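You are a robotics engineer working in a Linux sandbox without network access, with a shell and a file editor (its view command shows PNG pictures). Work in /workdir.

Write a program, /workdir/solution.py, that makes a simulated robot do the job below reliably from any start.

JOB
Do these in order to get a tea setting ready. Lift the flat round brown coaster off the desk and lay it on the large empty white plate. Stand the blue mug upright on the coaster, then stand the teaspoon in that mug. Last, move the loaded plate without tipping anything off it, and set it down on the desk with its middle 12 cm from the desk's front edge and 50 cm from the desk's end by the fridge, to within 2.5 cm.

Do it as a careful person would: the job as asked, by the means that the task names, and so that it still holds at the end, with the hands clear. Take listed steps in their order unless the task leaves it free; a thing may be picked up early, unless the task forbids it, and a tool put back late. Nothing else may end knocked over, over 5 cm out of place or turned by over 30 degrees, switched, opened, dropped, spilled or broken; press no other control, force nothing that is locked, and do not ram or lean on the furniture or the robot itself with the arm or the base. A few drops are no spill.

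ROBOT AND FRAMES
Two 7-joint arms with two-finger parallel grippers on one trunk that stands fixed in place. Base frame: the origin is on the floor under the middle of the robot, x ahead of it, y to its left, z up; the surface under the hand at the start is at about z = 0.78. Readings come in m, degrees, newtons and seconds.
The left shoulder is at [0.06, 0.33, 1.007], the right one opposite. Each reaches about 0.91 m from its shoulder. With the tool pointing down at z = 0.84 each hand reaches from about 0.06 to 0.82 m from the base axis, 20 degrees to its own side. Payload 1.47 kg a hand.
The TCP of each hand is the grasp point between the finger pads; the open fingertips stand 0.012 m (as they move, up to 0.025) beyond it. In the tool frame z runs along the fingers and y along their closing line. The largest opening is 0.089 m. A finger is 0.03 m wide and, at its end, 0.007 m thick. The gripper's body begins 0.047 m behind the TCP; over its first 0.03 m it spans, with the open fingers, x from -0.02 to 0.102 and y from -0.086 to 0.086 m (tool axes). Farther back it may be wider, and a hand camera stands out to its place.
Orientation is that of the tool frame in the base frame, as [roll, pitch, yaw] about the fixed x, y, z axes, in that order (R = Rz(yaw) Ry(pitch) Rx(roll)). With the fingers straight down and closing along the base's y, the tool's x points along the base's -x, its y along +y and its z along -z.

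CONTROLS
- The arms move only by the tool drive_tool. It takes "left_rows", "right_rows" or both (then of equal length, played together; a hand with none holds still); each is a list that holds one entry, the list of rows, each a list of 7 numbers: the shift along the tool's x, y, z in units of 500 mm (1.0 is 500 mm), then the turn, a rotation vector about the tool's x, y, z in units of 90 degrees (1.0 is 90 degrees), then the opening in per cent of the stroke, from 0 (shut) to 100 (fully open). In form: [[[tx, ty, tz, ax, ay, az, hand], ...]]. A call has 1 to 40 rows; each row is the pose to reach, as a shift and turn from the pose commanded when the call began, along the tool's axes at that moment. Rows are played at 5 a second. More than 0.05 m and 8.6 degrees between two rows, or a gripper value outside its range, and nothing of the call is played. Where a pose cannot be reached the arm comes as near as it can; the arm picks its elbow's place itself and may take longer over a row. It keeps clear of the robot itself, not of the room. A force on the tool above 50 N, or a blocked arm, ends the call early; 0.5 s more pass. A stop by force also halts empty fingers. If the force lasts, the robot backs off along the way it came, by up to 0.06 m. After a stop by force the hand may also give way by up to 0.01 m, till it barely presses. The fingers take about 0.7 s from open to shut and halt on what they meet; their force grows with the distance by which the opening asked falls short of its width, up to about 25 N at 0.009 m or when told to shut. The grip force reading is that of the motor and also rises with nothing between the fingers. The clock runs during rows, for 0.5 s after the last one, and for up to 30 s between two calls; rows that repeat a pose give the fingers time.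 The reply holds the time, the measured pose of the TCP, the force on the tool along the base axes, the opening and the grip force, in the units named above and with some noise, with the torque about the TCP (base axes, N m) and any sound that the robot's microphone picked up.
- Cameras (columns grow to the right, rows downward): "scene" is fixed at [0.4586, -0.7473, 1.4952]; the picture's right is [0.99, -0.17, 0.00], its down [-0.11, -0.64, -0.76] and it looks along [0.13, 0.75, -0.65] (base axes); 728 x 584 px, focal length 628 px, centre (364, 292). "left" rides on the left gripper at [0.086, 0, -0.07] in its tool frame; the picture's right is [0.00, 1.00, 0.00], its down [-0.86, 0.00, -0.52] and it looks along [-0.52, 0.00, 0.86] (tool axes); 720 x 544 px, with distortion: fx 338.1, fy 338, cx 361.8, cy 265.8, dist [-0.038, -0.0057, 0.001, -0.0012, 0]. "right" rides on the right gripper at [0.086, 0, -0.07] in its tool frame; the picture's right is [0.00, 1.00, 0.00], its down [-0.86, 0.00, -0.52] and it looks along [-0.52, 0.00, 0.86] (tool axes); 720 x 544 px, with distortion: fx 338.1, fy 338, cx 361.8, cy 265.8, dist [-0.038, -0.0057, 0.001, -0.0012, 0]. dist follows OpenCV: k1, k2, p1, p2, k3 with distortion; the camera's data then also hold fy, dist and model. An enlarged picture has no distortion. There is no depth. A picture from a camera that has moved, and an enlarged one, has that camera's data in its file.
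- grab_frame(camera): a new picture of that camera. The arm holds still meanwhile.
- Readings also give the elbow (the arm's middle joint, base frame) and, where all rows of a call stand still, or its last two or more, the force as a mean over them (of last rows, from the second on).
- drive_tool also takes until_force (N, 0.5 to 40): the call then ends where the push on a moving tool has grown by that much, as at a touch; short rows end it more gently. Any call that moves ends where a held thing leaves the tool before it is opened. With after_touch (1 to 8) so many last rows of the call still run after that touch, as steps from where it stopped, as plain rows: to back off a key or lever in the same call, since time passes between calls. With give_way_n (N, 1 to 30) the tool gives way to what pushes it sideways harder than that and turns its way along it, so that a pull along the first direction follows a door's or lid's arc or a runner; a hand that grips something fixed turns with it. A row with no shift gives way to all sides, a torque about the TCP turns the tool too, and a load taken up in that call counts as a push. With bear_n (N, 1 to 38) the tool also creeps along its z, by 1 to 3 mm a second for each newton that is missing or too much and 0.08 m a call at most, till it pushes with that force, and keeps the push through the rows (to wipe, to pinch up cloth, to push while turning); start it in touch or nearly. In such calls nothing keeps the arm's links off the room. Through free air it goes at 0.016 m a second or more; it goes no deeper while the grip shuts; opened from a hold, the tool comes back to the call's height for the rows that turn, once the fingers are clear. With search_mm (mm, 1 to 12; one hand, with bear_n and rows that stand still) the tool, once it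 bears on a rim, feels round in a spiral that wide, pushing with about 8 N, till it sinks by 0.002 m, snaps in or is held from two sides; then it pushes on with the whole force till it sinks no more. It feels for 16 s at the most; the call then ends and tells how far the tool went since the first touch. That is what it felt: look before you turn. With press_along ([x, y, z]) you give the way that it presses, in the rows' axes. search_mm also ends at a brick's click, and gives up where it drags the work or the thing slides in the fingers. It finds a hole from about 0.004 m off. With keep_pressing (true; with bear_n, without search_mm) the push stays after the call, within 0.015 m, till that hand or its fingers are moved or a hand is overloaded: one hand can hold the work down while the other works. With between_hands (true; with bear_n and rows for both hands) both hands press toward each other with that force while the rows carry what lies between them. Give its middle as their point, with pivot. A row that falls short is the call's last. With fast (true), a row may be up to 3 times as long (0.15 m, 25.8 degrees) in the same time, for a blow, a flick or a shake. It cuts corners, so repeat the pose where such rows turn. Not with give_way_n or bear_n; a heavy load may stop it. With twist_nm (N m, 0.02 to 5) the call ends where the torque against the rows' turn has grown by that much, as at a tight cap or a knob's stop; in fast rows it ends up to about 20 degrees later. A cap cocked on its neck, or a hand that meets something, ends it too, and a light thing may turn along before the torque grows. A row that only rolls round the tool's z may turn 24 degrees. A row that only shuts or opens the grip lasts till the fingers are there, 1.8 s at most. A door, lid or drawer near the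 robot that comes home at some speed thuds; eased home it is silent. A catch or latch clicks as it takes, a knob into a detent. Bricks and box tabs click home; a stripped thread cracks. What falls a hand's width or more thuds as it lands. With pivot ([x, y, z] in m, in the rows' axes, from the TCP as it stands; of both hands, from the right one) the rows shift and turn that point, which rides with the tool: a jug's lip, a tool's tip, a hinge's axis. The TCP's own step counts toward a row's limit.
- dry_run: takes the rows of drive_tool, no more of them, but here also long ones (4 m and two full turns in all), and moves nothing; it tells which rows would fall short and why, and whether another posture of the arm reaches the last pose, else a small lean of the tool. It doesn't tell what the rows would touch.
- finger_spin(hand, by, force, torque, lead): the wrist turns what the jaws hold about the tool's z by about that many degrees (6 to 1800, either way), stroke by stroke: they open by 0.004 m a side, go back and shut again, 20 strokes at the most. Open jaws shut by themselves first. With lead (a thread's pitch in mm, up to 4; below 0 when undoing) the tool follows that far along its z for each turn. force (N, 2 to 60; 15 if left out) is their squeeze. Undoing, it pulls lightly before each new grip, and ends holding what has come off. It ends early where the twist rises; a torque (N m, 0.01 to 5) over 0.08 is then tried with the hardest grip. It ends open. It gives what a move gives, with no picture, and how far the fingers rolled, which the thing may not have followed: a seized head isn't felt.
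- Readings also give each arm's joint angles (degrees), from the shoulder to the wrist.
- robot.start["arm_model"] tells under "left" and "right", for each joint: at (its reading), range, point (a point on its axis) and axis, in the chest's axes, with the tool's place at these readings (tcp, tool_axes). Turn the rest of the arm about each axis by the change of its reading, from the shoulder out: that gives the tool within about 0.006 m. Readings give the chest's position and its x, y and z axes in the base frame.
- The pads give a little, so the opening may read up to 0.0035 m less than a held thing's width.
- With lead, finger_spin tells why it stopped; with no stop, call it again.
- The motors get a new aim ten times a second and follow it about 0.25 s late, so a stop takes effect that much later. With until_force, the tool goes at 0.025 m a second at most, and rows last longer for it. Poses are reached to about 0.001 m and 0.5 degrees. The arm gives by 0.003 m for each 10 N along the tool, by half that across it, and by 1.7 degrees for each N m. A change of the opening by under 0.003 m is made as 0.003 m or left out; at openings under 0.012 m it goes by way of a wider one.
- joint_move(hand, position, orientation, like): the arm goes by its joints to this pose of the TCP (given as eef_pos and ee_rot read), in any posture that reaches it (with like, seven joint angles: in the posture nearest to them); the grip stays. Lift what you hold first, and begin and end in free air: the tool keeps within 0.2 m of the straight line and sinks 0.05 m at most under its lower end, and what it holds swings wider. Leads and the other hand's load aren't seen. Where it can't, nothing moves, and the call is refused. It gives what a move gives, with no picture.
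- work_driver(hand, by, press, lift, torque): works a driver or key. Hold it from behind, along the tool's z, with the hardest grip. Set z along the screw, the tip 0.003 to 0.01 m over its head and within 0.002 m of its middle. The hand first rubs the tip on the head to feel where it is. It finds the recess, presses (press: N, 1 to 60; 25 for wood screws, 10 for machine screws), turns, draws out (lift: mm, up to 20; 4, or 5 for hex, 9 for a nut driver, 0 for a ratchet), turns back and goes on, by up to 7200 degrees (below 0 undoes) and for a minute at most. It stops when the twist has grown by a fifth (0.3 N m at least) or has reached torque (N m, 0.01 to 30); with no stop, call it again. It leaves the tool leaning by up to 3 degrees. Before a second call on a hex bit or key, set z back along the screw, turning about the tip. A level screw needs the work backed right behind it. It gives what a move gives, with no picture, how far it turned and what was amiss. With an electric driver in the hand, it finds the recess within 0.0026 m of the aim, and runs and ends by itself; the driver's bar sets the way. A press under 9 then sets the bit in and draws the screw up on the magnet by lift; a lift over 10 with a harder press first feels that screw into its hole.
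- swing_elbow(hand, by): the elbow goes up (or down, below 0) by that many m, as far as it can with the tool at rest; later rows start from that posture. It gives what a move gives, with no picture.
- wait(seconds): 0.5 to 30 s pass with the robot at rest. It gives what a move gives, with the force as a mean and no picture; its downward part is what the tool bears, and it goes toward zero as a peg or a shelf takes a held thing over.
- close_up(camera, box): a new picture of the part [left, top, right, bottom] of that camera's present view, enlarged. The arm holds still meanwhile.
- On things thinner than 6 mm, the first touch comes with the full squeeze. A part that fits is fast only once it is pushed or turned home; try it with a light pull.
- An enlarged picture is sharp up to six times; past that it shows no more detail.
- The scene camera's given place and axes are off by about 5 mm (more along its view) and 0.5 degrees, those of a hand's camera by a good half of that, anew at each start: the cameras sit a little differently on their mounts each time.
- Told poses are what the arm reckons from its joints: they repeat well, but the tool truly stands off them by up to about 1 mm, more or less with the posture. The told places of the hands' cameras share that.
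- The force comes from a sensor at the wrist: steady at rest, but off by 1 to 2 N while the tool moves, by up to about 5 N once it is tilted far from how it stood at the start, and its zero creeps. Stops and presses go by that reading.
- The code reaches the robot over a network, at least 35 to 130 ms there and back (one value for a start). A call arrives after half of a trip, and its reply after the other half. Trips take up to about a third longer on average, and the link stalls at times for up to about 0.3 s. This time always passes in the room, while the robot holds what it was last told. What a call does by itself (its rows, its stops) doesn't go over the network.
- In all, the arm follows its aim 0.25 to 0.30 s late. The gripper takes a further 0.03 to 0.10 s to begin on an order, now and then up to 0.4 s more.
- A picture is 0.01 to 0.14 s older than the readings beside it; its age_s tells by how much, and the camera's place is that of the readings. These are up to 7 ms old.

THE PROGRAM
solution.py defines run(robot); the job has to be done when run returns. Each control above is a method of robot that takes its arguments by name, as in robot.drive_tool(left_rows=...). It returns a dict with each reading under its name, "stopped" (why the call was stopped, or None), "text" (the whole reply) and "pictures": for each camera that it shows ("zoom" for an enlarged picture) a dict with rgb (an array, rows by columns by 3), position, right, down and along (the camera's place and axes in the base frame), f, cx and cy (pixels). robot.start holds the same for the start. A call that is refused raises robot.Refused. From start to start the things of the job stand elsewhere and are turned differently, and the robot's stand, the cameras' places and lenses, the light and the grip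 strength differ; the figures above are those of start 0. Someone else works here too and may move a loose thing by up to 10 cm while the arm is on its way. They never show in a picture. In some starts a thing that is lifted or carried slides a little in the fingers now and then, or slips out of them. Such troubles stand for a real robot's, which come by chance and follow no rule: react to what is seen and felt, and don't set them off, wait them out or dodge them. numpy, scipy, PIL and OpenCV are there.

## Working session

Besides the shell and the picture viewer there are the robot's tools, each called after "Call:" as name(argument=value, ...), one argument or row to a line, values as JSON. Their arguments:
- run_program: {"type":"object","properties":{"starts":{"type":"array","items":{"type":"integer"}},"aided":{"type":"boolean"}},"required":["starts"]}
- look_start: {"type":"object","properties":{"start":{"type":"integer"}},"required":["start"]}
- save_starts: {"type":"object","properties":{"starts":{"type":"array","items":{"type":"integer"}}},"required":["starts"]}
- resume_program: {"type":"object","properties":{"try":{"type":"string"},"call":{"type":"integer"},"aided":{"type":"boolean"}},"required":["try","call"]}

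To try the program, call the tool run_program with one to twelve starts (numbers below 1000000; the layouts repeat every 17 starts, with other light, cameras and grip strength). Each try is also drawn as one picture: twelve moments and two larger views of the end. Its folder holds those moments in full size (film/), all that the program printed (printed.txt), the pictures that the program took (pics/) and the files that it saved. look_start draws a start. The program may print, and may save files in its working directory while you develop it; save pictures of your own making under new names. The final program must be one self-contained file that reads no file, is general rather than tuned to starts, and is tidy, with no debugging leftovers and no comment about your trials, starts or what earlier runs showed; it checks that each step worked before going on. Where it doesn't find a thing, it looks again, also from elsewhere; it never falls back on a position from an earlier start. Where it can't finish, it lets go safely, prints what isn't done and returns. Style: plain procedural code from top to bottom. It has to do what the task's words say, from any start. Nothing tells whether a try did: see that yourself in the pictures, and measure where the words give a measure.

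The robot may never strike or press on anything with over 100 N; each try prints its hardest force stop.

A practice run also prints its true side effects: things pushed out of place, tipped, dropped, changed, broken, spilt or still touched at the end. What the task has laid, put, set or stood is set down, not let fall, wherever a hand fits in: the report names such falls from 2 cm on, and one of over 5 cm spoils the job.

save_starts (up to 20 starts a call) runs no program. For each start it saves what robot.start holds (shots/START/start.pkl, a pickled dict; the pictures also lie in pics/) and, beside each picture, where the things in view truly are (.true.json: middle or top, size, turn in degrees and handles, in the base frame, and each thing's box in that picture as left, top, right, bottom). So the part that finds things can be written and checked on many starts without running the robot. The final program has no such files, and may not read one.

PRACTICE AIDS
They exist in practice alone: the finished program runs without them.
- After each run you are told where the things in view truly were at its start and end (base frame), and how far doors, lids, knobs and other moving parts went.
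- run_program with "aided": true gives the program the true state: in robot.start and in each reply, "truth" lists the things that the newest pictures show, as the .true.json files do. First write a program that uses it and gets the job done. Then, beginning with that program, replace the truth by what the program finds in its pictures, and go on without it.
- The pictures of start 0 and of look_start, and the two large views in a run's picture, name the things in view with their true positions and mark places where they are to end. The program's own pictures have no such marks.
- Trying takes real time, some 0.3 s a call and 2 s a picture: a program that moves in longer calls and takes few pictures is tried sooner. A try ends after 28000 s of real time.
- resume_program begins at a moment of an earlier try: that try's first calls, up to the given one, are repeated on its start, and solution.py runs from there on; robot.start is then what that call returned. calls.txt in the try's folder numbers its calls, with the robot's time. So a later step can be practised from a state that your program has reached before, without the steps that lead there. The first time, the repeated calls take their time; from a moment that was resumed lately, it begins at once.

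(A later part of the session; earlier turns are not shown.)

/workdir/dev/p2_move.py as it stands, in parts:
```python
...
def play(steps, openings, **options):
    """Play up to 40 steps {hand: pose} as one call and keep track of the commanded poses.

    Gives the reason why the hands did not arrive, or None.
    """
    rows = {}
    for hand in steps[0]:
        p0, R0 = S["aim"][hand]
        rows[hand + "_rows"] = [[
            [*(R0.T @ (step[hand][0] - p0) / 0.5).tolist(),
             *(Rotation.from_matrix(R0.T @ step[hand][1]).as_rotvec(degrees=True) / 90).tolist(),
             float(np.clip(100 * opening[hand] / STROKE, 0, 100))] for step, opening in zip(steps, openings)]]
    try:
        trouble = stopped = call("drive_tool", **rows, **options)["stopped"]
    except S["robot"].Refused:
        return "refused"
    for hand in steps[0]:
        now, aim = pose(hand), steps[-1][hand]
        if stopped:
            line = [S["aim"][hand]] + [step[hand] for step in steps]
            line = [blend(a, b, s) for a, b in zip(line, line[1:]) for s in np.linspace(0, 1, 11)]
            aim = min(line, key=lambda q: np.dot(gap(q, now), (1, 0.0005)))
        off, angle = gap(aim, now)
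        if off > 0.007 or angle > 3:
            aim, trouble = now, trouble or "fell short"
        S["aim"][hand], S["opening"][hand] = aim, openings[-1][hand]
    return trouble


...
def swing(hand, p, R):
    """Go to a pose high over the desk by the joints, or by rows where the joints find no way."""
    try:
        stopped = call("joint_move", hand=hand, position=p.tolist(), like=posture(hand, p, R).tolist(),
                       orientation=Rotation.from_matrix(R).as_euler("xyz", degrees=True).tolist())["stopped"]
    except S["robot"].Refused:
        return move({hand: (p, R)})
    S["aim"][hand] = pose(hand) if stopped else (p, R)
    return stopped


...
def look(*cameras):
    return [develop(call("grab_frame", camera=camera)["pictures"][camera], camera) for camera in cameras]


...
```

Call:
run_program(
  starts=[7000,7001,7002,7003,7004,7005,7006,7007,7008,7009,7010,7011],
  aided=false,
)

```text
start 7000: the program ran to its end; ended at 270 s after 180 calls; force stops 0; side effects: none; picture: runs/054_start7000/film.png
truly, at the start (base frame, m): coaster middle [0.423, 0.014, 0.783], turned -85.0 degrees; side plate middle [0.706, -0.049, 0.79], turned 10.0 degrees; mug middle [0.594, 0.198, 0.827], turned 5.0 degrees; teaspoon middle [0.487, -0.458, 0.787], turned 78.0 degrees; desk top fridge end top [0.69, 0.21, 0.78], turned -90.0 degrees
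truly, at the end (base frame, m): coaster middle [0.462, 0.128, 0.789], turned -59.0 degrees; side plate middle [0.461, 0.126, 0.79], turned 35.0 degrees; mug middle [0.486, 0.131, 0.84], turned 6.0 degrees; teaspoon middle [0.466, 0.149, 0.862], turned -77.0 degrees; desk top fridge end top [0.69, 0.21, 0.78], turned -90.0 degrees; green rag middle [0.453, 0.509, 0.787], its own corners [[0.347, 0.581, 0.783], [0.349, 0.566, 0.79], [0.526, 0.6, 0.79], [0.525, 0.603, 0.783]], 53% lying open; lid middle [0.73, -0.55, 0.978], turned -82.0 degrees; plum drink bottle middle [0.73, -0.55, 0.881], turned -82.0 degrees
truly, parts that move: chair seat turns from 0 (shut) to 360 (open) degrees: 0 at the start, 0 to 0 on the way, 0 at the end
The tea setting is ready.

start 7001: the program ran to its end; ended at 254 s after 166 calls; force stops 0; side effects: none; picture: runs/054_start7001/film.png
truly, at the start (base frame, m): coaster middle [0.464, 0.228, 0.783], turned 28.0 degrees; side plate middle [0.571, -0.069, 0.79], turned 174.0 degrees; mug middle [0.929, 0.173, 0.827], turned -3.0 degrees; teaspoon middle [0.441, -0.305, 0.787], turned -108.0 degrees; desk top fridge end top [0.69, 0.21, 0.78], turned -90.0 degrees
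truly, at the end (base frame, m): coaster middle [0.461, 0.119, 0.789], turned 27.0 degrees; side plate middle [0.46, 0.119, 0.79], turned 174.0 degrees; mug middle [0.473, 0.109, 0.84], turned -33.0 degrees; teaspoon middle [0.464, 0.137, 0.862], turned -106.0 degrees; desk top fridge end top [0.69, 0.21, 0.78], turned -90.0 degrees; green rag middle [0.453, 0.509, 0.787], its own corners [[0.346, 0.581, 0.783], [0.349, 0.566, 0.79], [0.526, 0.6, 0.79], [0.525, 0.603, 0.783]], 53% lying open; plum drink bottle middle [0.73, -0.55, 0.881], turned -82.0 degrees
truly, parts that move: chair seat turns from 0 (shut) to 360 (open) degrees: 0 at the start, 0 to 0 on the way, 0 at the end; top desk drawer slides from 0 (shut) to 340 (open) mm: 0 at the start, 0 to 0 on the way, 0 at the end
The tea setting is ready.

start 7002: the program ran to its end; ended at 280 s after 181 calls; force stops 0; side effects: none; picture: runs/054_start7002/film.png
truly, at the start (base frame, m): coaster middle [0.472, 0.152, 0.783], turned 148.0 degrees; side plate middle [0.549, -0.159, 0.79], turned -99.0 degrees; mug middle [0.828, -0.006, 0.827], turned 164.0 degrees; teaspoon middle [0.482, -0.327, 0.787], turned 18.0 degrees; desk top fridge end top [0.69, 0.21, 0.78], turned -90.0 degrees
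truly, at the end (base frame, m): coaster middle [0.464, 0.124, 0.789], turned 146.0 degrees; side plate middle [0.465, 0.122, 0.79], turned -100.0 degrees; mug middle [0.449, 0.135, 0.84], turned 157.0 degrees; teaspoon middle [0.473, 0.146, 0.862], turned -114.0 degrees; desk top fridge end top [0.69, 0.21, 0.78], turned -90.0 degrees; green rag middle [0.453, 0.509, 0.787], its own corners [[0.347, 0.581, 0.783], [0.349, 0.566, 0.79], [0.526, 0.6, 0.79], [0.525, 0.603, 0.783]], 53% lying open; lid middle [0.73, -0.55, 0.978], turned -82.0 degrees; plum drink bottle middle [0.73, -0.55, 0.881], turned -82.0 degrees
truly, parts that move: chair seat turns from 0 (shut) to 360 (open) degrees: 0 at the start, 0 to 0 on the way, 0 at the end; top desk drawer slides from 0 (shut) to 340 (open) mm: 0 at the start, 0 to 0 on the way, 0 at the end
The tea setting is ready.

start 7003: the program ran to its end; ended at 246 s after 165 calls; force stops 0; side effects: none; picture: runs/054_start7003/film.png
truly, at the start (base frame, m): coaster middle [0.427, 0.333, 0.783], turned -41.0 degrees; side plate middle [0.544, -0.013, 0.79], turned 99.0 degrees; mug middle [0.758, 0.024, 0.827], turned 15.0 degrees; teaspoon middle [0.591, -0.285, 0.787], turned 113.0 degrees; desk top fridge end top [0.69, 0.21, 0.78], turned -90.0 degrees
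truly, at the end (base frame, m): coaster middle [0.461, 0.122, 0.789], turned -41.0 degrees; side plate middle [0.462, 0.122, 0.79], turned 99.0 degrees; mug middle [0.48, 0.125, 0.84], turned 5.0 degrees; teaspoon middle [0.465, 0.143, 0.861], turned -94.0 degrees; desk top fridge end top [0.69, 0.21, 0.78], turned -90.0 degrees; green rag middle [0.453, 0.509, 0.787], its own corners [[0.347, 0.581, 0.783], [0.349, 0.566, 0.79], [0.526, 0.6, 0.79], [0.525, 0.603, 0.783]], 53% lying open; lid middle [0.73, -0.55, 0.978], turned -82.0 degrees; plum drink bottle middle [0.73, -0.55, 0.881], turned -82.0 degrees
truly, parts that move: chair seat turns from 0 (shut) to 360 (open) degrees: 0 at the start, 0 to 0 on the way, 0 at the end; wide desk drawer slides from 0 (shut) to 340 (open) mm: 0 at the start, 0 to 0 on the way, 0 at the end; surface cleaner bottle trigger turns from 0 (shut) to 20 (open) degrees: -0 at the start, -0 to -0 on the way, -0 at the end
The tea setting is ready.

start 7004: the program ran to its end; ended at 248 s after 166 calls; force stops 0; side effects: none; picture: runs/054_start7004/film.png
truly, at the start (base frame, m): coaster middle [0.482, 0.204, 0.783], turned -38.0 degrees; side plate middle [0.594, -0.025, 0.79], turned 81.0 degrees; mug middle [0.917, 0.137, 0.827], turned -160.0 degrees; teaspoon middle [0.523, -0.289, 0.787], turned -159.0 degrees; desk top fridge end top [0.69, 0.21, 0.78], turned -90.0 degrees; green rag middle [0.453, 0.509, 0.787], its own corners [[0.347, 0.581, 0.783], [0.349, 0.566, 0.79], [0.526, 0.6, 0.79], [0.525, 0.603, 0.783]], 53% lying open; wide desk drawer middle [0.552, 0.224, 0.67], slid to 0.0 (shut 0.0, open 0.34)
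truly, at the end (base frame, m): coaster middle [0.464, 0.117, 0.789], turned -38.0 degrees; side plate middle [0.461, 0.119, 0.79], turned 81.0 degrees; mug middle [0.449, 0.117, 0.84], turned 162.0 degrees; teaspoon middle [0.472, 0.13, 0.862], turned -104.0 degrees; desk top fridge end top [0.69, 0.21, 0.78], turned -90.0 degrees; green rag middle [0.453, 0.509, 0.787], its own corners [[0.347, 0.581, 0.783], [0.349, 0.566, 0.79], [0.526, 0.6, 0.79], [0.525, 0.603, 0.783]], 53% lying open; lid middle [0.73, -0.55, 0.978], turned -82.0 degrees; plum drink bottle middle [0.73, -0.55, 0.881], turned -82.0 degrees
truly, parts that move: wide desk drawer slides from 0 (shut) to 340 (open) mm: 0 at the start, 0 to 0 on the way, 0 at the end; chair seat turns from 0 (shut) to 360 (open) degrees: 0 at the start, 0 to 0 on the way, 0 at the end
The tea setting is ready.

start 7005: the program ran to its end; ended at 251 s after 183 calls; force stops 0; side effects: none; picture: runs/054_start7005/film.png
truly, at the start (base frame, m): coaster middle [0.547, 0.369, 0.783], turned -44.0 degrees; side plate middle [0.526, 0.059, 0.79], turned -170.0 degrees; mug middle [0.726, 0.08, 0.827], turned 144.0 degrees; teaspoon middle [0.489, -0.272, 0.787], turned -42.0 degrees; desk top fridge end top [0.69, 0.26, 0.78], turned -90.0 degrees; green rag middle [0.453, 0.559, 0.787], its own corners [[0.346, 0.631, 0.783], [0.349, 0.616, 0.79], [0.526, 0.65, 0.79], [0.525, 0.653, 0.783]], 53% lying open
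truly, at the end (base frame, m): coaster middle [0.46, 0.174, 0.789], turned -45.0 degrees; side plate middle [0.459, 0.171, 0.79], turned -171.0 degrees; mug middle [0.456, 0.181, 0.84], turned 152.0 degrees; teaspoon middle [0.474, 0.193, 0.862], turned -91.0 degrees; desk top fridge end top [0.69, 0.26, 0.78], turned -90.0 degrees; lid middle [0.73, -0.5, 0.978], turned -82.0 degrees; green rag middle [0.453, 0.559, 0.787], its own corners [[0.346, 0.631, 0.783], [0.349, 0.616, 0.79], [0.526, 0.65, 0.79], [0.525, 0.653, 0.783]], 53% lying open; plum drink bottle middle [0.73, -0.5, 0.881], turned -82.0 degrees
truly, parts that move: chair seat turns from 0 (shut) to 360 (open) degrees: 0 at the start, 0 to 0 on the way, 0 at the end
The tea setting is ready.

start 7006: the program ran to its end; ended at 302 s after 206 calls; force stops 0; side effects: none; picture: runs/054_start7006/film.png
truly, at the start (base frame, m): coaster middle [0.464, 0.274, 0.783], turned 6.0 degrees; side plate middle [0.486, 0.008, 0.79], turned 82.0 degrees; mug middle [0.913, 0.317, 0.827], turned 19.0 degrees; teaspoon middle [0.547, -0.304, 0.787], turned 79.0 degrees; desk top fridge end top [0.69, 0.26, 0.78], turned -90.0 degrees; green rag middle [0.453, 0.559, 0.787], its own corners [[0.346, 0.631, 0.783], [0.349, 0.616, 0.79], [0.526, 0.65, 0.79], [0.525, 0.653, 0.783]], 53% lying open
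truly, at the end (base frame, m): coaster middle [0.465, 0.175, 0.789], turned 6.0 degrees; side plate middle [0.462, 0.173, 0.79], turned 82.0 degrees; mug middle [0.489, 0.169, 0.84], turned -16.0 degrees; teaspoon middle [0.474, 0.195, 0.862], turned -91.0 degrees; desk top fridge end top [0.69, 0.26, 0.78], turned -90.0 degrees; lid middle [0.73, -0.5, 0.978], turned -82.0 degrees; green rag middle [0.453, 0.559, 0.787], its own corners [[0.346, 0.631, 0.783], [0.349, 0.616, 0.79], [0.526, 0.65, 0.79], [0.525, 0.653, 0.783]], 53% lying open; plum drink bottle middle [0.73, -0.5, 0.881], turned -82.0 degrees
truly, parts that move: chair seat turns from 0 (shut) to 360 (open) degrees: 0 at the start, 0 to 0 on the way, 0 at the end; top desk drawer slides from 0 (shut) to 340 (open) mm: 0 at the start, 0 to 0 on the way, 0 at the end
The tea setting is ready.

start 7007: the program ran to its end; ended at 262 s after 167 calls; force stops 0; side effects: none; picture: runs/054_start7007/film.png
truly, at the start (base frame, m): coaster middle [0.495, 0.188, 0.783], turned -59.0 degrees; side plate middle [0.585, -0.082, 0.79], turned -171.0 degrees; mug middle [0.824, 0.156, 0.827], turned -13.0 degrees; teaspoon middle [0.65, -0.508, 0.787], turned -8.0 degrees; desk top fridge end top [0.69, 0.16, 0.78], turned -90.0 degrees; green rag middle [0.453, 0.459, 0.787], its own corners [[0.347, 0.531, 0.783], [0.349, 0.516, 0.79], [0.526, 0.55, 0.79], [0.525, 0.553, 0.783]], 53% lying open
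truly, at the end (base frame, m): coaster middle [0.46, 0.075, 0.789], turned -60.0 degrees; side plate middle [0.46, 0.072, 0.79], turned -171.0 degrees; mug middle [0.474, 0.068, 0.84], turned -33.0 degrees; teaspoon middle [0.465, 0.098, 0.862], turned -108.0 degrees; desk top fridge end top [0.69, 0.16, 0.78], turned -90.0 degrees; green rag middle [0.453, 0.459, 0.787], its own corners [[0.347, 0.531, 0.783], [0.349, 0.516, 0.79], [0.526, 0.55, 0.79], [0.525, 0.553, 0.783]], 53% lying open; lid middle [0.73, -0.6, 0.978], turned -82.0 degrees
truly, parts that move: wide desk drawer slides from 0 (shut) to 340 (open) mm: 0 at the start, 0 to 0 on the way, 0 at the end; chair seat turns from 0 (shut) to 360 (open) degrees: 0 at the start, 0 to 0 on the way, 0 at the end
The tea setting is ready.

start 7008: the program ran to its end; ended at 240 s after 166 calls; force stops 0; side effects: none; picture: runs/054_start7008/film.png
truly, at the start (base frame, m): coaster middle [0.536, 0.283, 0.783], turned 141.0 degrees; side plate middle [0.428, -0.131, 0.79], turned 86.0 degrees; mug middle [0.721, 0.2, 0.827], turned -134.0 degrees; teaspoon middle [0.485, -0.456, 0.787], turned -88.0 degrees; desk top fridge end top [0.69, 0.21, 0.78], turned -90.0 degrees
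truly, at the end (base frame, m): coaster middle [0.461, 0.127, 0.789], turned 139.0 degrees; side plate middle [0.461, 0.124, 0.79], turned 86.0 degrees; mug middle [0.443, 0.13, 0.84], turned -177.0 degrees; teaspoon middle [0.464, 0.151, 0.862], turned -99.0 degrees; desk top fridge end top [0.69, 0.21, 0.78], turned -90.0 degrees; green rag middle [0.453, 0.509, 0.787], its own corners [[0.346, 0.581, 0.783], [0.349, 0.566, 0.79], [0.526, 0.6, 0.79], [0.525, 0.603, 0.783]], 53% lying open; lid middle [0.73, -0.55, 0.978], turned -82.0 degrees; plum drink bottle middle [0.73, -0.55, 0.881], turned -82.0 degrees
truly, parts that move: chair seat turns from 0 (shut) to 360 (open) degrees: 0 at the start, 0 to 0 on the way, 0 at the end
The tea setting is ready.

start 7009: the program ran to its end; ended at 266 s after 181 calls; force stops 0; side effects: none; picture: runs/054_start7009/film.png
truly, at the start (base frame, m): coaster middle [0.575, 0.21, 0.783], turned 61.0 degrees; side plate middle [0.576, -0.081, 0.79], turned 2.0 degrees; mug middle [0.803, 0.191, 0.827], turned -158.0 degrees; teaspoon middle [0.445, -0.272, 0.787], turned 31.0 degrees; desk top fridge end top [0.69, 0.21, 0.78], turned -90.0 degrees; green rag middle [0.453, 0.509, 0.787], its own corners [[0.347, 0.581, 0.783], [0.349, 0.566, 0.79], [0.526, 0.6, 0.79], [0.525, 0.603, 0.783]], 53% lying open
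truly, at the end (base frame, m): coaster middle [0.462, 0.118, 0.789], turned 61.0 degrees; side plate middle [0.46, 0.12, 0.79], turned 2.0 degrees; mug middle [0.444, 0.117, 0.84], turned 177.0 degrees; teaspoon middle [0.468, 0.133, 0.861], turned -104.0 degrees; desk top fridge end top [0.69, 0.21, 0.78], turned -90.0 degrees; green rag middle [0.453, 0.509, 0.787], its own corners [[0.347, 0.581, 0.783], [0.349, 0.566, 0.79], [0.526, 0.6, 0.79], [0.525, 0.603, 0.783]], 53% lying open; lid middle [0.73, -0.55, 0.978], turned -82.0 degrees; plum drink bottle middle [0.73, -0.55, 0.881], turned -82.0 degrees
truly, parts that move: chair seat turns from 0 (shut) to 360 (open) degrees: 0 at the start, 0 to 0 on the way, 0 at the end; top desk drawer slides from 0 (shut) to 340 (open) mm: 0 at the start, 0 to 0 on the way, 0 at the end; middle desk drawer slides from 0 (shut) to 340 (open) mm: 0 at the start, 0 to 0 on the way, 0 at the end
The tea setting is ready.

start 7010: the program ran to its end; ended at 382 s after 253 calls; force stops 0; side effects: none; picture: runs/054_start7010/film.png
truly, at the start (base frame, m): coaster middle [0.486, 0.264, 0.783], turned 139.0 degrees; side plate middle [0.608, -0.02, 0.79], turned 6.0 degrees; mug middle [0.79, 0.223, 0.827], turned 42.0 degrees; teaspoon middle [0.597, -0.197, 0.787], turned 165.0 degrees; desk top fridge end top [0.69, 0.26, 0.78], turned -90.0 degrees
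truly, at the end (base frame, m): coaster middle [0.461, 0.175, 0.789], turned 157.0 degrees; side plate middle [0.461, 0.173, 0.79], turned 24.0 degrees; mug middle [0.477, 0.189, 0.84], turned 38.0 degrees; teaspoon middle [0.463, 0.197, 0.861], turned -86.0 degrees; desk top fridge end top [0.69, 0.26, 0.78], turned -90.0 degrees; lid middle [0.73, -0.5, 0.978], turned -82.0 degrees; green rag middle [0.453, 0.559, 0.787], its own corners [[0.347, 0.631, 0.783], [0.349, 0.616, 0.79], [0.526, 0.65, 0.79], [0.525, 0.653, 0.783]], 53% lying open; plum drink bottle middle [0.73, -0.5, 0.881], turned -82.0 degrees
truly, parts that move: chair seat turns from 0 (shut) to 360 (open) degrees: 0 at the start, 0 to 0 on the way, 0 at the end; top desk drawer slides from 0 (shut) to 340 (open) mm: 0 at the start, 0 to 0 on the way, 0 at the end
The tea setting is ready.

start 7011: the program ran to its end; ended at 255 s after 170 calls; force stops 0; side effects: none; picture: runs/054_start7011/film.png
truly, at the start (base frame, m): coaster middle [0.673, 0.167, 0.783], turned 167.0 degrees; side plate middle [0.795, -0.017, 0.79], turned -179.0 degrees; mug middle [0.934, 0.175, 0.827], turned 90.0 degrees; teaspoon middle [0.492, -0.273, 0.787], turned 41.0 degrees; desk top fridge end top [0.74, 0.26, 0.78], turned -90.0 degrees
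truly, at the end (base frame, m): coaster middle [0.512, 0.17, 0.789], turned -169.0 degrees; side plate middle [0.512, 0.169, 0.79], turned -159.0 degrees; mug middle [0.523, 0.191, 0.839], turned 50.0 degrees; teaspoon middle [0.513, 0.196, 0.861], turned -90.0 degrees; desk top fridge end top [0.74, 0.26, 0.78], turned -90.0 degrees; green rag middle [0.503, 0.559, 0.787], its own corners [[0.397, 0.631, 0.783], [0.399, 0.616, 0.79], [0.576, 0.65, 0.79], [0.575, 0.653, 0.783]], 53% lying open
truly, parts that move: wide desk drawer slides from 0 (shut) to 340 (open) mm: 0 at the start, 0 to 0 on the way, 0 at the end; chair seat turns from 0 (shut) to 360 (open) degrees: 0 at the start, 0 to 0 on the way, 0 at the end; top desk drawer slides from 0 (shut) to 340 (open) mm: 0 at the start, 0 to 0 on the way, 0 at the end
The tea setting is ready.
```

Call:
run_program(
  starts=[7012,7013,7014,7015,7016,81234,92345,103456,214567,325678,436789,547890],
  aided=false,
)

```text
start 7012: the program ran to its end; ended at 288 s after 187 calls; force stops 0; side effects: none; picture: runs/055_start7012/film.png
truly, at the start (base frame, m): coaster middle [0.463, 0.182, 0.783], turned -155.0 degrees; side plate middle [0.622, -0.034, 0.79], turned -95.0 degrees; mug middle [0.929, 0.256, 0.827], turned -152.0 degrees; teaspoon middle [0.437, -0.323, 0.787], turned -170.0 degrees; desk top fridge end top [0.69, 0.21, 0.78], turned -90.0 degrees; green rag middle [0.453, 0.509, 0.787], its own corners [[0.346, 0.581, 0.783], [0.349, 0.566, 0.79], [0.526, 0.6, 0.79], [0.525, 0.603, 0.783]], 53% lying open
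truly, at the end (base frame, m): coaster middle [0.457, 0.121, 0.789], turned -153.0 degrees; side plate middle [0.458, 0.122, 0.79], turned -95.0 degrees; mug middle [0.441, 0.117, 0.84], turned -174.0 degrees; teaspoon middle [0.462, 0.139, 0.862], turned -104.0 degrees; desk top fridge end top [0.69, 0.21, 0.78], turned -90.0 degrees; green rag middle [0.453, 0.509, 0.787], its own corners [[0.346, 0.581, 0.783], [0.349, 0.566, 0.79], [0.526, 0.6, 0.79], [0.525, 0.603, 0.783]], 53% lying open; plum drink bottle middle [0.73, -0.55, 0.881], turned -82.0 degrees
truly, parts that move: chair seat turns from 0 (shut) to 360 (open) degrees: 0 at the start, 0 to 0 on the way, 0 at the end
The tea setting is ready.

start 7013: the program ran to its end; ended at 281 s after 186 calls; force stops 0; side effects: none; picture: runs/055_start7013/film.png
truly, at the start (base frame, m): coaster middle [0.635, 0.304, 0.783], turned -149.0 degrees; side plate middle [0.536, -0.048, 0.79], turned 1.0 degrees; mug middle [0.744, 0.145, 0.827], turned 88.0 degrees; teaspoon middle [0.398, -0.308, 0.787], turned -127.0 degrees; desk top fridge end top [0.69, 0.21, 0.78], turned -90.0 degrees; green rag middle [0.453, 0.509, 0.787], its own corners [[0.347, 0.581, 0.783], [0.349, 0.566, 0.79], [0.526, 0.6, 0.79], [0.525, 0.603, 0.783]], 53% lying open
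truly, at the end (base frame, m): coaster middle [0.46, 0.121, 0.789], turned -150.0 degrees; side plate middle [0.46, 0.122, 0.79], turned 1.0 degrees; mug middle [0.476, 0.131, 0.84], turned 36.0 degrees; teaspoon middle [0.465, 0.14, 0.862], turned -103.0 degrees; desk top fridge end top [0.69, 0.21, 0.78], turned -90.0 degrees; green rag middle [0.453, 0.509, 0.787], its own corners [[0.347, 0.581, 0.783], [0.349, 0.566, 0.79], [0.526, 0.6, 0.79], [0.525, 0.603, 0.783]], 53% lying open; lid middle [0.73, -0.55, 0.978], turned -82.0 degrees; plum drink bottle middle [0.73, -0.55, 0.881], turned -82.0 degrees
truly, parts that move: chair seat turns from 0 (shut) to 360 (open) degrees: 0 at the start, 0 to 0 on the way, 0 at the end
The tea setting is ready.

start 7014: the program ran to its end; ended at 308 s after 202 calls; force stops 0; side effects: none; picture: runs/055_start7014/film.png
truly, at the start (base frame, m): coaster middle [0.448, 0.234, 0.783], turned -124.0 degrees; side plate middle [0.519, -0.07, 0.79], turned -5.0 degrees; mug middle [0.829, 0.07, 0.827], turned -122.0 degrees; teaspoon middle [0.504, -0.436, 0.787], turned 25.0 degrees; desk top fridge end top [0.69, 0.21, 0.78], turned -90.0 degrees
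truly, at the end (base frame, m): coaster middle [0.465, 0.123, 0.789], turned -122.0 degrees; side plate middle [0.464, 0.122, 0.79], turned -4.0 degrees; mug middle [0.457, 0.113, 0.84], turned -140.0 degrees; teaspoon middle [0.473, 0.141, 0.861], turned -75.0 degrees; desk top fridge end top [0.69, 0.21, 0.78], turned -90.0 degrees; green rag middle [0.453, 0.509, 0.787], its own corners [[0.347, 0.581, 0.783], [0.349, 0.566, 0.79], [0.526, 0.6, 0.79], [0.525, 0.603, 0.783]], 53% lying open; lid middle [0.73, -0.55, 0.978], turned -82.0 degrees; plum drink bottle middle [0.73, -0.55, 0.881], turned -82.0 degrees
truly, parts that move: wide desk drawer slides from 0 (shut) to 340 (open) mm: 0 at the start, 0 to 0 on the way, 0 at the end; chair seat turns from 0 (shut) to 360 (open) degrees: 0 at the start, 0 to 0 on the way, 0 at the end
The tea setting is ready.

start 7015: the program ran to its end; ended at 259 s after 170 calls; force stops 0; side effects: none; picture: runs/055_start7015/film.png
truly, at the start (base frame, m): coaster middle [0.44, 0.109, 0.783], turned 8.0 degrees; side plate middle [0.676, 0.11, 0.79], turned 95.0 degrees; mug middle [0.642, 0.345, 0.827], turned -128.0 degrees; teaspoon middle [0.548, -0.374, 0.787], turned -175.0 degrees; desk top fridge end top [0.69, 0.21, 0.78], turned -90.0 degrees
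truly, at the end (base frame, m): coaster middle [0.459, 0.124, 0.789], turned 7.0 degrees; side plate middle [0.459, 0.123, 0.79], turned 95.0 degrees; mug middle [0.441, 0.118, 0.84], turned -150.0 degrees; teaspoon middle [0.459, 0.147, 0.862], turned -92.0 degrees; desk top fridge end top [0.69, 0.21, 0.78], turned -90.0 degrees; green rag middle [0.453, 0.509, 0.787], its own corners [[0.346, 0.581, 0.783], [0.349, 0.566, 0.79], [0.526, 0.6, 0.79], [0.525, 0.603, 0.783]], 53% lying open; lid middle [0.73, -0.55, 0.978], turned -82.0 degrees; plum drink bottle middle [0.73, -0.55, 0.881], turned -82.0 degrees
truly, parts that move: chair seat turns from 0 (shut) to 360 (open) degrees: 0 at the start, 0 to 0 on the way, 0 at the end
The tea setting is ready.

start 7016: the program ran to its end; ended at 255 s after 165 calls; force stops 0; side effects: none; picture: runs/055_start7016/film.png
truly, at the start (base frame, m): coaster middle [0.431, 0.072, 0.783], turned -150.0 degrees; side plate middle [0.736, -0.041, 0.79], turned 82.0 degrees; mug middle [0.665, 0.273, 0.827], turned -1.0 degrees; teaspoon middle [0.414, -0.153, 0.787], turned -134.0 degrees; desk top fridge end top [0.69, 0.26, 0.78], turned -90.0 degrees; wide desk drawer middle [0.552, 0.274, 0.67], slid to 0.0 (shut 0.0, open 0.34)
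truly, at the end (base frame, m): coaster middle [0.459, 0.173, 0.789], turned -125.0 degrees; side plate middle [0.462, 0.173, 0.79], turned 107.0 degrees; mug middle [0.474, 0.174, 0.84], turned 0.0 degrees; teaspoon middle [0.454, 0.192, 0.861], turned -83.0 degrees; desk top fridge end top [0.69, 0.26, 0.78], turned -90.0 degrees; lid middle [0.73, -0.5, 0.978], turned -82.0 degrees; green rag middle [0.453, 0.559, 0.787], its own corners [[0.347, 0.631, 0.783], [0.349, 0.616, 0.79], [0.526, 0.65, 0.79], [0.525, 0.653, 0.783]], 53% lying open; plum drink bottle middle [0.73, -0.5, 0.881], turned -82.0 degrees
truly, parts that move: wide desk drawer slides from 0 (shut) to 340 (open) mm: 0 at the start, 0 to 0 on the way, 0 at the end; top desk drawer slides from 0 (shut) to 340 (open) mm: 0 at the start, 0 to 0 on the way, 0 at the end; chair seat turns from 0 (shut) to 360 (open) degrees: 0 at the start, 0 to 0 on the way, 0 at the end
The tea setting is ready.

start 81234: the program ran to its end; ended at 258 s after 166 calls; force stops 0; side effects: none; picture: runs/055_start81234/film.png
truly, at the start (base frame, m): coaster middle [0.463, 0.182, 0.783], turned -155.0 degrees; side plate middle [0.622, -0.034, 0.79], turned -95.0 degrees; mug middle [0.929, 0.256, 0.827], turned -152.0 degrees; teaspoon middle [0.437, -0.323, 0.787], turned -170.0 degrees; desk top fridge end top [0.69, 0.21, 0.78], turned -90.0 degrees
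truly, at the end (base frame, m): coaster middle [0.468, 0.12, 0.789], turned -154.0 degrees; side plate middle [0.464, 0.122, 0.79], turned -95.0 degrees; mug middle [0.453, 0.123, 0.84], turned 164.0 degrees; teaspoon middle [0.475, 0.135, 0.861], turned -102.0 degrees; desk top fridge end top [0.69, 0.21, 0.78], turned -90.0 degrees; green rag middle [0.453, 0.509, 0.787], its own corners [[0.347, 0.581, 0.783], [0.349, 0.566, 0.79], [0.526, 0.6, 0.79], [0.525, 0.603, 0.783]], 53% lying open; plum drink bottle middle [0.73, -0.55, 0.881], turned -82.0 degrees
truly, parts that move: chair seat turns from 0 (shut) to 360 (open) degrees: 0 at the start, 0 to 0 on the way, 0 at the end; top desk drawer slides from 0 (shut) to 340 (open) mm: 0 at the start, 0 to 0 on the way, 0 at the end
The tea setting is ready.

start 92345: the program ran to its end; ended at 253 s after 179 calls; force stops 0; side effects: none; picture: runs/055_start92345/film.png
truly, at the start (base frame, m): coaster middle [0.547, 0.369, 0.783], turned -44.0 degrees; side plate middle [0.526, 0.059, 0.79], turned -170.0 degrees; mug middle [0.726, 0.08, 0.827], turned 144.0 degrees; teaspoon middle [0.489, -0.272, 0.787], turned -42.0 degrees; desk top fridge end top [0.69, 0.26, 0.78], turned -90.0 degrees
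truly, at the end (base frame, m): coaster middle [0.457, 0.167, 0.789], turned -43.0 degrees; side plate middle [0.458, 0.17, 0.79], turned -171.0 degrees; mug middle [0.445, 0.171, 0.84], turned 146.0 degrees; teaspoon middle [0.459, 0.18, 0.862], turned -90.0 degrees; desk top fridge end top [0.69, 0.26, 0.78], turned -90.0 degrees; lid middle [0.73, -0.5, 0.978], turned -82.0 degrees; green rag middle [0.453, 0.559, 0.787], its own corners [[0.346, 0.631, 0.783], [0.349, 0.616, 0.79], [0.526, 0.65, 0.79], [0.525, 0.653, 0.783]], 53% lying open; plum drink bottle middle [0.73, -0.5, 0.881], turned -82.0 degrees
truly, parts that move: wide desk drawer slides from 0 (shut) to 340 (open) mm: 0 at the start, 0 to 0 on the way, 0 at the end; chair seat turns from 0 (shut) to 360 (open) degrees: 0 at the start, 0 to 0 on the way, 0 at the end; top desk drawer slides from 0 (shut) to 340 (open) mm: 0 at the start, 0 to 0 on the way, 0 at the end; middle desk drawer slides from 0 (shut) to 340 (open) mm: 0 at the start, 0 to 0 on the way, 0 at the end
The tea setting is ready.

start 103456: the program ran to its end; ended at 248 s after 168 calls; force stops 0; side effects: none; picture: runs/055_start103456/film.png
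truly, at the start (base frame, m): coaster middle [0.44, 0.109, 0.783], turned 8.0 degrees; side plate middle [0.676, 0.11, 0.79], turned 95.0 degrees; mug middle [0.642, 0.345, 0.827], turned -128.0 degrees; teaspoon middle [0.548, -0.374, 0.787], turned -175.0 degrees; desk top fridge end top [0.69, 0.21, 0.78], turned -90.0 degrees; green rag middle [0.453, 0.509, 0.787], its own corners [[0.346, 0.581, 0.783], [0.349, 0.566, 0.79], [0.526, 0.6, 0.79], [0.525, 0.603, 0.783]], 53% lying open
truly, at the end (base frame, m): coaster middle [0.462, 0.118, 0.789], turned 9.0 degrees; side plate middle [0.461, 0.12, 0.79], turned 95.0 degrees; mug middle [0.447, 0.108, 0.84], turned -149.0 degrees; teaspoon middle [0.464, 0.136, 0.861], turned -96.0 degrees; desk top fridge end top [0.69, 0.21, 0.78], turned -90.0 degrees; green rag middle [0.453, 0.509, 0.787], its own corners [[0.346, 0.581, 0.783], [0.349, 0.566, 0.79], [0.526, 0.6, 0.79], [0.525, 0.603, 0.783]], 53% lying open; lid middle [0.73, -0.55, 0.978], turned -82.0 degrees; plum drink bottle middle [0.73, -0.55, 0.881], turned -82.0 degrees
truly, parts that move: wide desk drawer slides from 0 (shut) to 340 (open) mm: 0 at the start, 0 to 0 on the way, 0 at the end; chair seat turns from 0 (shut) to 360 (open) degrees: 0 at the start, 0 to 0 on the way, 0 at the end; top desk drawer slides from 0 (shut) to 340 (open) mm: 0 at the start, 0 to 0 on the way, 0 at the end
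The tea setting is ready.

start 214567: the program ran to its end; ended at 254 s after 166 calls; force stops 0; side effects: none; picture: runs/055_start214567/film.png
truly, at the start (base frame, m): coaster middle [0.448, 0.234, 0.783], turned -124.0 degrees; side plate middle [0.519, -0.07, 0.79], turned -5.0 degrees; mug middle [0.829, 0.07, 0.827], turned -122.0 degrees; teaspoon middle [0.504, -0.436, 0.787], turned 25.0 degrees; desk top fridge end top [0.69, 0.21, 0.78], turned -90.0 degrees; green rag middle [0.453, 0.509, 0.787], its own corners [[0.347, 0.581, 0.783], [0.349, 0.566, 0.79], [0.526, 0.6, 0.79], [0.525, 0.603, 0.783]], 53% lying open; wide desk drawer middle [0.552, 0.224, 0.67], slid to 0.0 (shut 0.0, open 0.34)
truly, at the end (base frame, m): coaster middle [0.461, 0.123, 0.789], turned -125.0 degrees; side plate middle [0.461, 0.122, 0.79], turned -5.0 degrees; mug middle [0.448, 0.112, 0.84], turned -144.0 degrees; teaspoon middle [0.468, 0.142, 0.862], turned -101.0 degrees; desk top fridge end top [0.69, 0.21, 0.78], turned -90.0 degrees; green rag middle [0.453, 0.509, 0.787], its own corners [[0.347, 0.581, 0.783], [0.349, 0.566, 0.79], [0.526, 0.6, 0.79], [0.525, 0.603, 0.783]], 53% lying open; lid middle [0.73, -0.55, 0.978], turned -82.0 degrees; plum drink bottle middle [0.73, -0.55, 0.881], turned -82.0 degrees
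truly, parts that move: wide desk drawer slides from 0 (shut) to 340 (open) mm: 0 at the start, 0 to 0 on the way, 0 at the end; chair seat turns from 0 (shut) to 360 (open) degrees: 0 at the start, 0 to 0 on the way, 0 at the end; top desk drawer slides from 0 (shut) to 340 (open) mm: 0 at the start, 0 to 0 on the way, 0 at the end; middle desk drawer slides from 0 (shut) to 340 (open) mm: 0 at the start, 0 to 0 on the way, 0 at the end
The tea setting is ready.

start 325678: the program ran to its end; ended at 250 s after 171 calls; force stops 0; side effects: none; picture: runs/055_start325678/film.png
truly, at the start (base frame, m): coaster middle [0.635, 0.304, 0.783], turned -149.0 degrees; side plate middle [0.536, -0.048, 0.79], turned 1.0 degrees; mug middle [0.744, 0.145, 0.827], turned 88.0 degrees; teaspoon middle [0.398, -0.308, 0.787], turned -127.0 degrees; desk top fridge end top [0.69, 0.21, 0.78], turned -90.0 degrees
truly, at the end (base frame, m): coaster middle [0.462, 0.123, 0.789], turned -149.0 degrees; side plate middle [0.46, 0.122, 0.79], turned 1.0 degrees; mug middle [0.48, 0.137, 0.84], turned 31.0 degrees; teaspoon middle [0.466, 0.148, 0.862], turned -103.0 degrees; desk top fridge end top [0.69, 0.21, 0.78], turned -90.0 degrees; green rag middle [0.453, 0.509, 0.787], its own corners [[0.347, 0.581, 0.783], [0.349, 0.566, 0.79], [0.526, 0.6, 0.79], [0.525, 0.603, 0.783]], 53% lying open; plum drink bottle middle [0.73, -0.55, 0.881], turned -82.0 degrees
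truly, parts that move: chair seat turns from 0 (shut) to 360 (open) degrees: 0 at the start, 0 to 0 on the way, 0 at the end
The tea setting is ready.

start 436789: the program ran to its end; ended at 251 s after 166 calls; force stops 0; side effects: none; picture: runs/055_start436789/film.png
truly, at the start (base frame, m): coaster middle [0.463, 0.182, 0.783], turned -155.0 degrees; side plate middle [0.622, -0.034, 0.79], turned -95.0 degrees; mug middle [0.929, 0.256, 0.827], turned -152.0 degrees; teaspoon middle [0.437, -0.323, 0.787], turned -170.0 degrees; desk top fridge end top [0.69, 0.21, 0.78], turned -90.0 degrees; green rag middle [0.453, 0.509, 0.787], its own corners [[0.346, 0.581, 0.783], [0.349, 0.566, 0.79], [0.526, 0.6, 0.79], [0.525, 0.603, 0.783]], 53% lying open
truly, at the end (base frame, m): coaster middle [0.459, 0.119, 0.789], turned -154.0 degrees; side plate middle [0.459, 0.119, 0.79], turned -95.0 degrees; mug middle [0.448, 0.112, 0.84], turned -173.0 degrees; teaspoon middle [0.471, 0.138, 0.864], turned -102.0 degrees; desk top fridge end top [0.69, 0.21, 0.78], turned -90.0 degrees; green rag middle [0.453, 0.509, 0.787], its own corners [[0.346, 0.581, 0.783], [0.349, 0.566, 0.79], [0.526, 0.6, 0.79], [0.525, 0.603, 0.783]], 53% lying open; lid middle [0.73, -0.55, 0.978], turned -82.0 degrees; plum drink bottle middle [0.73, -0.55, 0.881], turned -82.0 degrees
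truly, parts that move: chair seat turns from 0 (shut) to 360 (open) degrees: 0 at the start, 0 to 0 on the way, 0 at the end; top desk drawer slides from 0 (shut) to 340 (open) mm: 0 at the start, 0 to 0 on the way, 0 at the end
The tea setting is ready.

start 547890: the program ran to its end; ended at 267 s after 186 calls; force stops 0; side effects: none; picture: runs/055_start547890/film.png
truly, at the start (base frame, m): coaster middle [0.464, 0.228, 0.783], turned 28.0 degrees; side plate middle [0.571, -0.069, 0.79], turned 174.0 degrees; mug middle [0.929, 0.173, 0.827], turned -3.0 degrees; teaspoon middle [0.441, -0.305, 0.787], turned -108.0 degrees; desk top fridge end top [0.69, 0.21, 0.78], turned -90.0 degrees; green rag middle [0.453, 0.509, 0.787], its own corners [[0.347, 0.581, 0.783], [0.349, 0.566, 0.79], [0.526, 0.6, 0.79], [0.525, 0.603, 0.783]], 53% lying open; wide desk drawer middle [0.552, 0.224, 0.67], slid to 0.0 (shut 0.0, open 0.34)
truly, at the end (base frame, m): coaster middle [0.462, 0.118, 0.789], turned 27.0 degrees; side plate middle [0.462, 0.119, 0.79], turned 174.0 degrees; mug middle [0.479, 0.112, 0.84], turned -33.0 degrees; teaspoon middle [0.469, 0.141, 0.862], turned -108.0 degrees; desk top fridge end top [0.69, 0.21, 0.78], turned -90.0 degrees; green rag middle [0.453, 0.509, 0.787], its own corners [[0.347, 0.581, 0.783], [0.349, 0.566, 0.79], [0.526, 0.6, 0.79], [0.525, 0.603, 0.783]], 53% lying open; lid middle [0.73, -0.55, 0.978], turned -82.0 degrees; plum drink bottle middle [0.73, -0.55, 0.881], turned -82.0 degrees
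truly, parts that move: wide desk drawer slides from 0 (shut) to 340 (open) mm: 0 at the start, 0 to 0 on the way, 0 at the end; chair seat turns from 0 (shut) to 360 (open) degrees: 0 at the start, 0 to 0 on the way, 0 at the end
The tea setting is ready.
```

```bash
cd /workdir && for d in runs/054_* runs/055_*; do echo -n "${d#runs/} "; sed -E 's/.*(drive_tool|grab_frame|joint_move).*/\1/' $d/calls.txt | sed 's/drive_tool/d/;s/grab_frame/g/;s/joint_move/J/' | tr -d '\n' | sed 's/ggg/|/g'; echo; done; ls runs/054_start7010/pics/*scene.png
```

```text
054_start7000 JdgJdgJdgJJd|JJdggdggdJJd|JJdggdggdddggdddggdggddJJd|JdgdgdgdggddgdggdggdggdddJd|JdgdgJdgdgJdgdgdddddgdddddgdddddJd|JdgdgJdgdgJJdggdggdddggdddddddddddddJJd|JdgdgJdgdgJd
054_start7001 JdgJdgJdgJJd|JJdggdggdddggddddggdggddJJd|JdgdgdgdggddgdggdggdggdddJd|JdgdgJdgdgJdgdgdddddgdddddgdddddJd|JdgdgJdgdgJJdggdggdddggdddddddddddddJJd|JdgdgJdgdgJd
054_start7002 JdgJdgJdgJJd|JJdggdggdJJd|JJdggdggdddggdddggdggddJJd|JdgdgdgdggddgdggdggdggdddJd|JdgdgJdgdgJdgdgdddddgddddddgdddddJd|JdgdgJdgdgJJdggdggdddggdddddddddddddJJd|JdgdgJdgdgJd
054_start7003 JdgJdgJdgJJd|JJdggdggdddggdddggdggddJJd|JdgdgdgdggddgdggdggdggdddJd|JdgdgJdgdgJdgdgdddddgdddddgdddddJd|JdgdgJdgdgJJdggdggdddggdddddddddddddJJd|JdgdgJdgdgJd
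054_start7004 JdgJdgJdgJJd|JJdggdggdddggddddggdggddJJd|JdgdgdgdggddgdggdggdggdddJd|JdgdgJdgdgJdgdgdddddgdddddgdddddJd|JdgdgJdgdgJJdggdggdddggdddddddddddddJJd|JdgdgJdgdgJd
054_start7005 JdgJdgJdgJJd|JJdggdggdddggddddggdggdggddJJd|JdgdgddJd|JdgdgdgdggddgdggdggdggdddJd|JdgdgJdgdgJdJdgdgdddddgdddddgdddddJd|JdgdgJdgdgJJdggdggdddggdddddddddddddJJd|JdgdgJdgdgJd
054_start7006 JdgJdgJdgJJd|JJdggdggdddggdddggdggddJJd|JdgdgdgdggddddJd|JdgdgdgdggddddJd|JdgdgdgdggddgdggdggdggdddJd|JdgdgJdgdgJdJdgdgdddddgddddddgdddddJd|JdgdgJdgdgJJdggdggdddggdddddddddddddJJd|JdgdgJdgdgJd
054_start7007 JdgJdgJdgJJd|JJdggdggdddggddddggdggddJJd|JdgdgdgdggddgdggdggdggdddJd|JdgdgJdgdgJdgdgdddddgddddddgdddddJd|JdgdgJdgdgJJdggdggdddggdddddddddddddJJd|JdgdgJdgdgJd
054_start7008 JdgJdgJdgJJd|JJdggdggdddggddddggdggddJJd|JdgdgdgdggddgdggdggdggdddJd|JdgdgJdgdgJdgdgdddddgdddddgdddddJd|JdgdgJdgdgJJdggdggdddggdddddddddddddJJd|JdgdgJdgdgJd
054_start7009 JdgJdgJdgJJd|JJdggdggdddggddddggdggddJJd|JdgdgdgddJd|JdgdgdgdggddgdggdggdggdddJd|JdgdgJdgdgJdgdgdddddgddddddgdddddJd|JdgdgJdgdgJJdggdggdddggdddddddddddddJJd|JdgdgJdgdgJd
054_start7010 JdgJdgJdgJJd|JJdggdggdJJd|JJdggdggdddggdddggdggddJJd|JdgdgdgdggddgdggdggdggdddJd|JdgdgJdgdgJdgdgdddddgdddJd|JdgdgJdgdgdddddgddddddJd|JdgdgJdddddddddddJd|JdgdgJdgdgdddddgdddddgdddddJd|JdgdgJdgdgJJdggdggdddggdddddddddddddJJd|JdgdgJdgdgJd
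054_start7011 JdgJdgJdgJJd|JJdggdggdddggddddggdggdggddJJd|JdgdgdgdggddgdggdggdggdddJd|JdgdgJdgdgJdgdgdddddgddddddgdddddJd|JdgdgJdgdgJJdggdggdddggdddddddddddddJJd|JdgdgJdgdgJd
055_start103456 JdgJdgJdgJJd|JJdggdggdddggddddggdggddJJd|JdgdgdgdggddgdggdggdggdddJd|JdgdgJdgdgJdJdgdgdddddgdddddgdddddJd|JdgdgJdgdgJJdggdggdddggdddddddddddddJJd|JdgdgJdgdgJd
055_start214567 JdgJdgJdgJJd|JJdggdggdddggdddggdggddJJd|JdgdgdgdggddgdggdggdggdddJd|JdgdgJdgdgJdgdgdddddgddddddgdddddJd|JdgdgJdgdgJJdggdggdddggdddddddddddddJJd|JdgdgJdgdgJd
055_start325678 JdgJdgJdgJJd|JJdggdggdddggddddddggdggdggddJJd|JdgdgdgdggddgdggdggdggdddJd|JdgdgJdgdgJdgdgdddddgdddddgdddddJd|JdgdgJdgdgJJdggdggdddggdddddddddddddJJd|JdgdgJdgdgJd
055_start436789 JdgJdgJdgJJd|JJdggdggdddggddddggdggddJJd|JdgdgdgdggddgdggdggdggdddJd|JdgdgJdgdgJdgdgdddddgdddddgdddddJd|JdgdgJdgdgJJdggdggdddggdddddddddddddJJd|JdgdgJdgdgJd
055_start547890 JdgJdgJdgJJd|JJdggdggdddggddddggdggdggddJJd|JdgdgdgdggddgdggdggdggdddJd|JdgdgJdgdgJdgdgddJd|JdgdgJdgdgdddddgdddddgdddddJd|JdgdgJdgdgJJdggdggdddggdddddddddddddJJd|JdgdgJdgdgJd
055_start7012 JdgJdgJdgJJd|JJdggdggdddggdddggdggddJJd|JdgdgdgdggddgdggdggdggdddJd|JdgdgJdgdgJdgdgdddddddJd|JdgdgJdgdgdddddgdddddgdddddJd|JdgdgJdgdgJJdggdggdddggdddddddddddddJJd|JdgdgJdgdgJd
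055_start7013 JdgJdgJdgJJd|JJdggdggdddggdJJd|JJdggdggdddggddddggdggddJJd|JdgdgdgdggddgdggdggdggdddJd|JdgdgJdgdgJdgdgdddddgdddddgdddddJd|JdgdgJdgdgJJdggdggdddggdddddddddddddJJd|JdgdgJdgdgJd
055_start7014 JdgJdgJdgJJd|JJdggdggdddggdddggdggddJJd|JdgdgddJd|JdgdgdgdggddgdggdggdggdddJd|JdgdgJdgdgJdgdgdddddgdddJd|JdgdgJdgdgdddddgddddddgdddddJd|JdgdgJdgdgJJdggdggdddggdddddddddddddJJd|JdgdgJdgdgJd
055_start7015 JdgJdgJdgJJd|JJdggdggdddggdddggdggdggddJJd|JdgdgdgdggddgdggdggdggdddJd|JdgdgJdgdgJdJdgdgdddddgdddddgdddddJd|JdgdgJdgdgJJdggdggdddggdddddddddddddJJd|JdgdgJdgdgJd
055_start7016 JdgJdgJdgJJd|JJdggdggdddggdddggdggddJJd|JdgdgdgdggddgdggdggdggdddJd|JdgdgJdgdgJdgdgdddddgdddddgdddddJd|JdgdgJdgdgJJdggdggdddggdddddddddddddJJd|JdgdgJdgdgJd
055_start81234 JdgJdgJdgJJd|JJdggdggdddggddddggdggddJJd|JdgdgdgdggddgdggdggdggdddJd|JdgdgJdgdgJdgdgdddddgdddddgdddddJd|JdgdgJdgdgJJdggdggdddggdddddddddddddJJd|JdgdgJdgdgJd
055_start92345 JdgJdgJdgJJd|JJdggdggdddggdddggdggddJJd|JdgdgddJd|JdgdgdgdggddgdggdggdggdddJd|JdgdgJdgdgJdJdgdgdddddgdddddgdddddJd|JdgdgJdgdgJJdggdggdddggdddddddddddddJJd|JdgdgJdgdgJd
runs/054_start7010/pics/000_scene.png
runs/054_start7010/pics/018_scene.png
runs/054_start7010/pics/036_scene.png
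runs/054_start7010/pics/071_scene.png
runs/054_start7010/pics/106_scene.png
runs/054_start7010/pics/139_scene.png
runs/054_start7010/pics/170_scene.png
runs/054_start7010/pics/195_scene.png
runs/054_start7010/pics/230_scene.png
runs/054_start7010/pics/275_scene.png
```

View /workdir/runs/054_start7010/film.png

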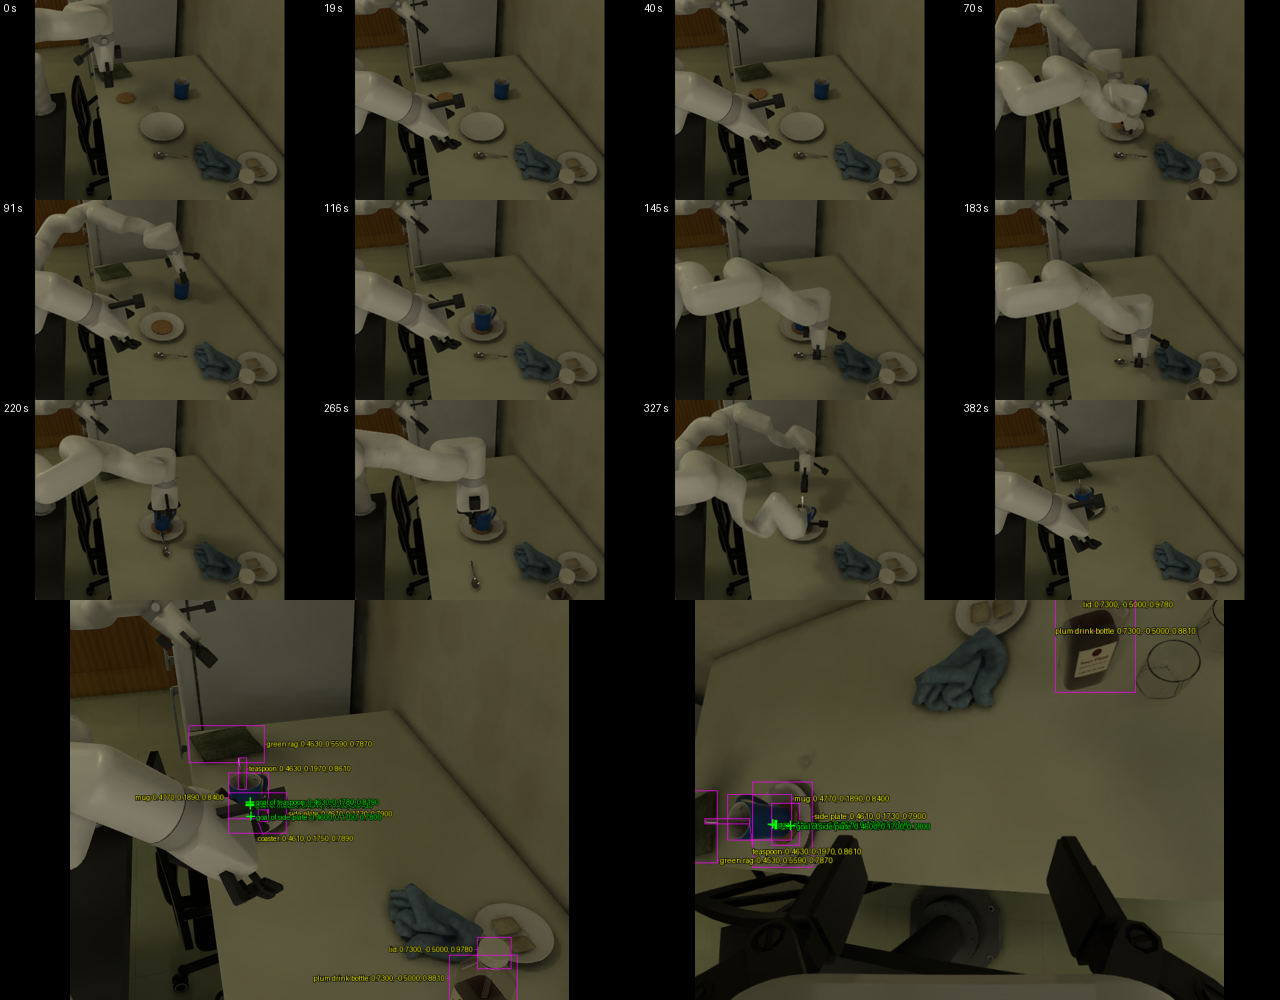

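```bash
cd /workdir && cmp solution.py runs/054_start7000/solution.py && cmp solution.py runs/055_start547890/solution.py && echo identical; grep -nE "open\(|DEBUG|truth|pickle|imwrite" solution.py; grep -n "print(" solution.py; cat runs/05[45]_*/printed.txt | sort | uniq -c; mkdir -p dev/old/final5 && cp solution.py dev/p*.py dev/old/final5/
```

```text
identical
1433:        print("The tea setting is ready.")
1437:        print("Not done: %s (%s)." % (", ".join(to_do), reason))
1441:        print("Not done: hands away from the desk (%s)." % reason)
     24 The tea setting is ready.
```

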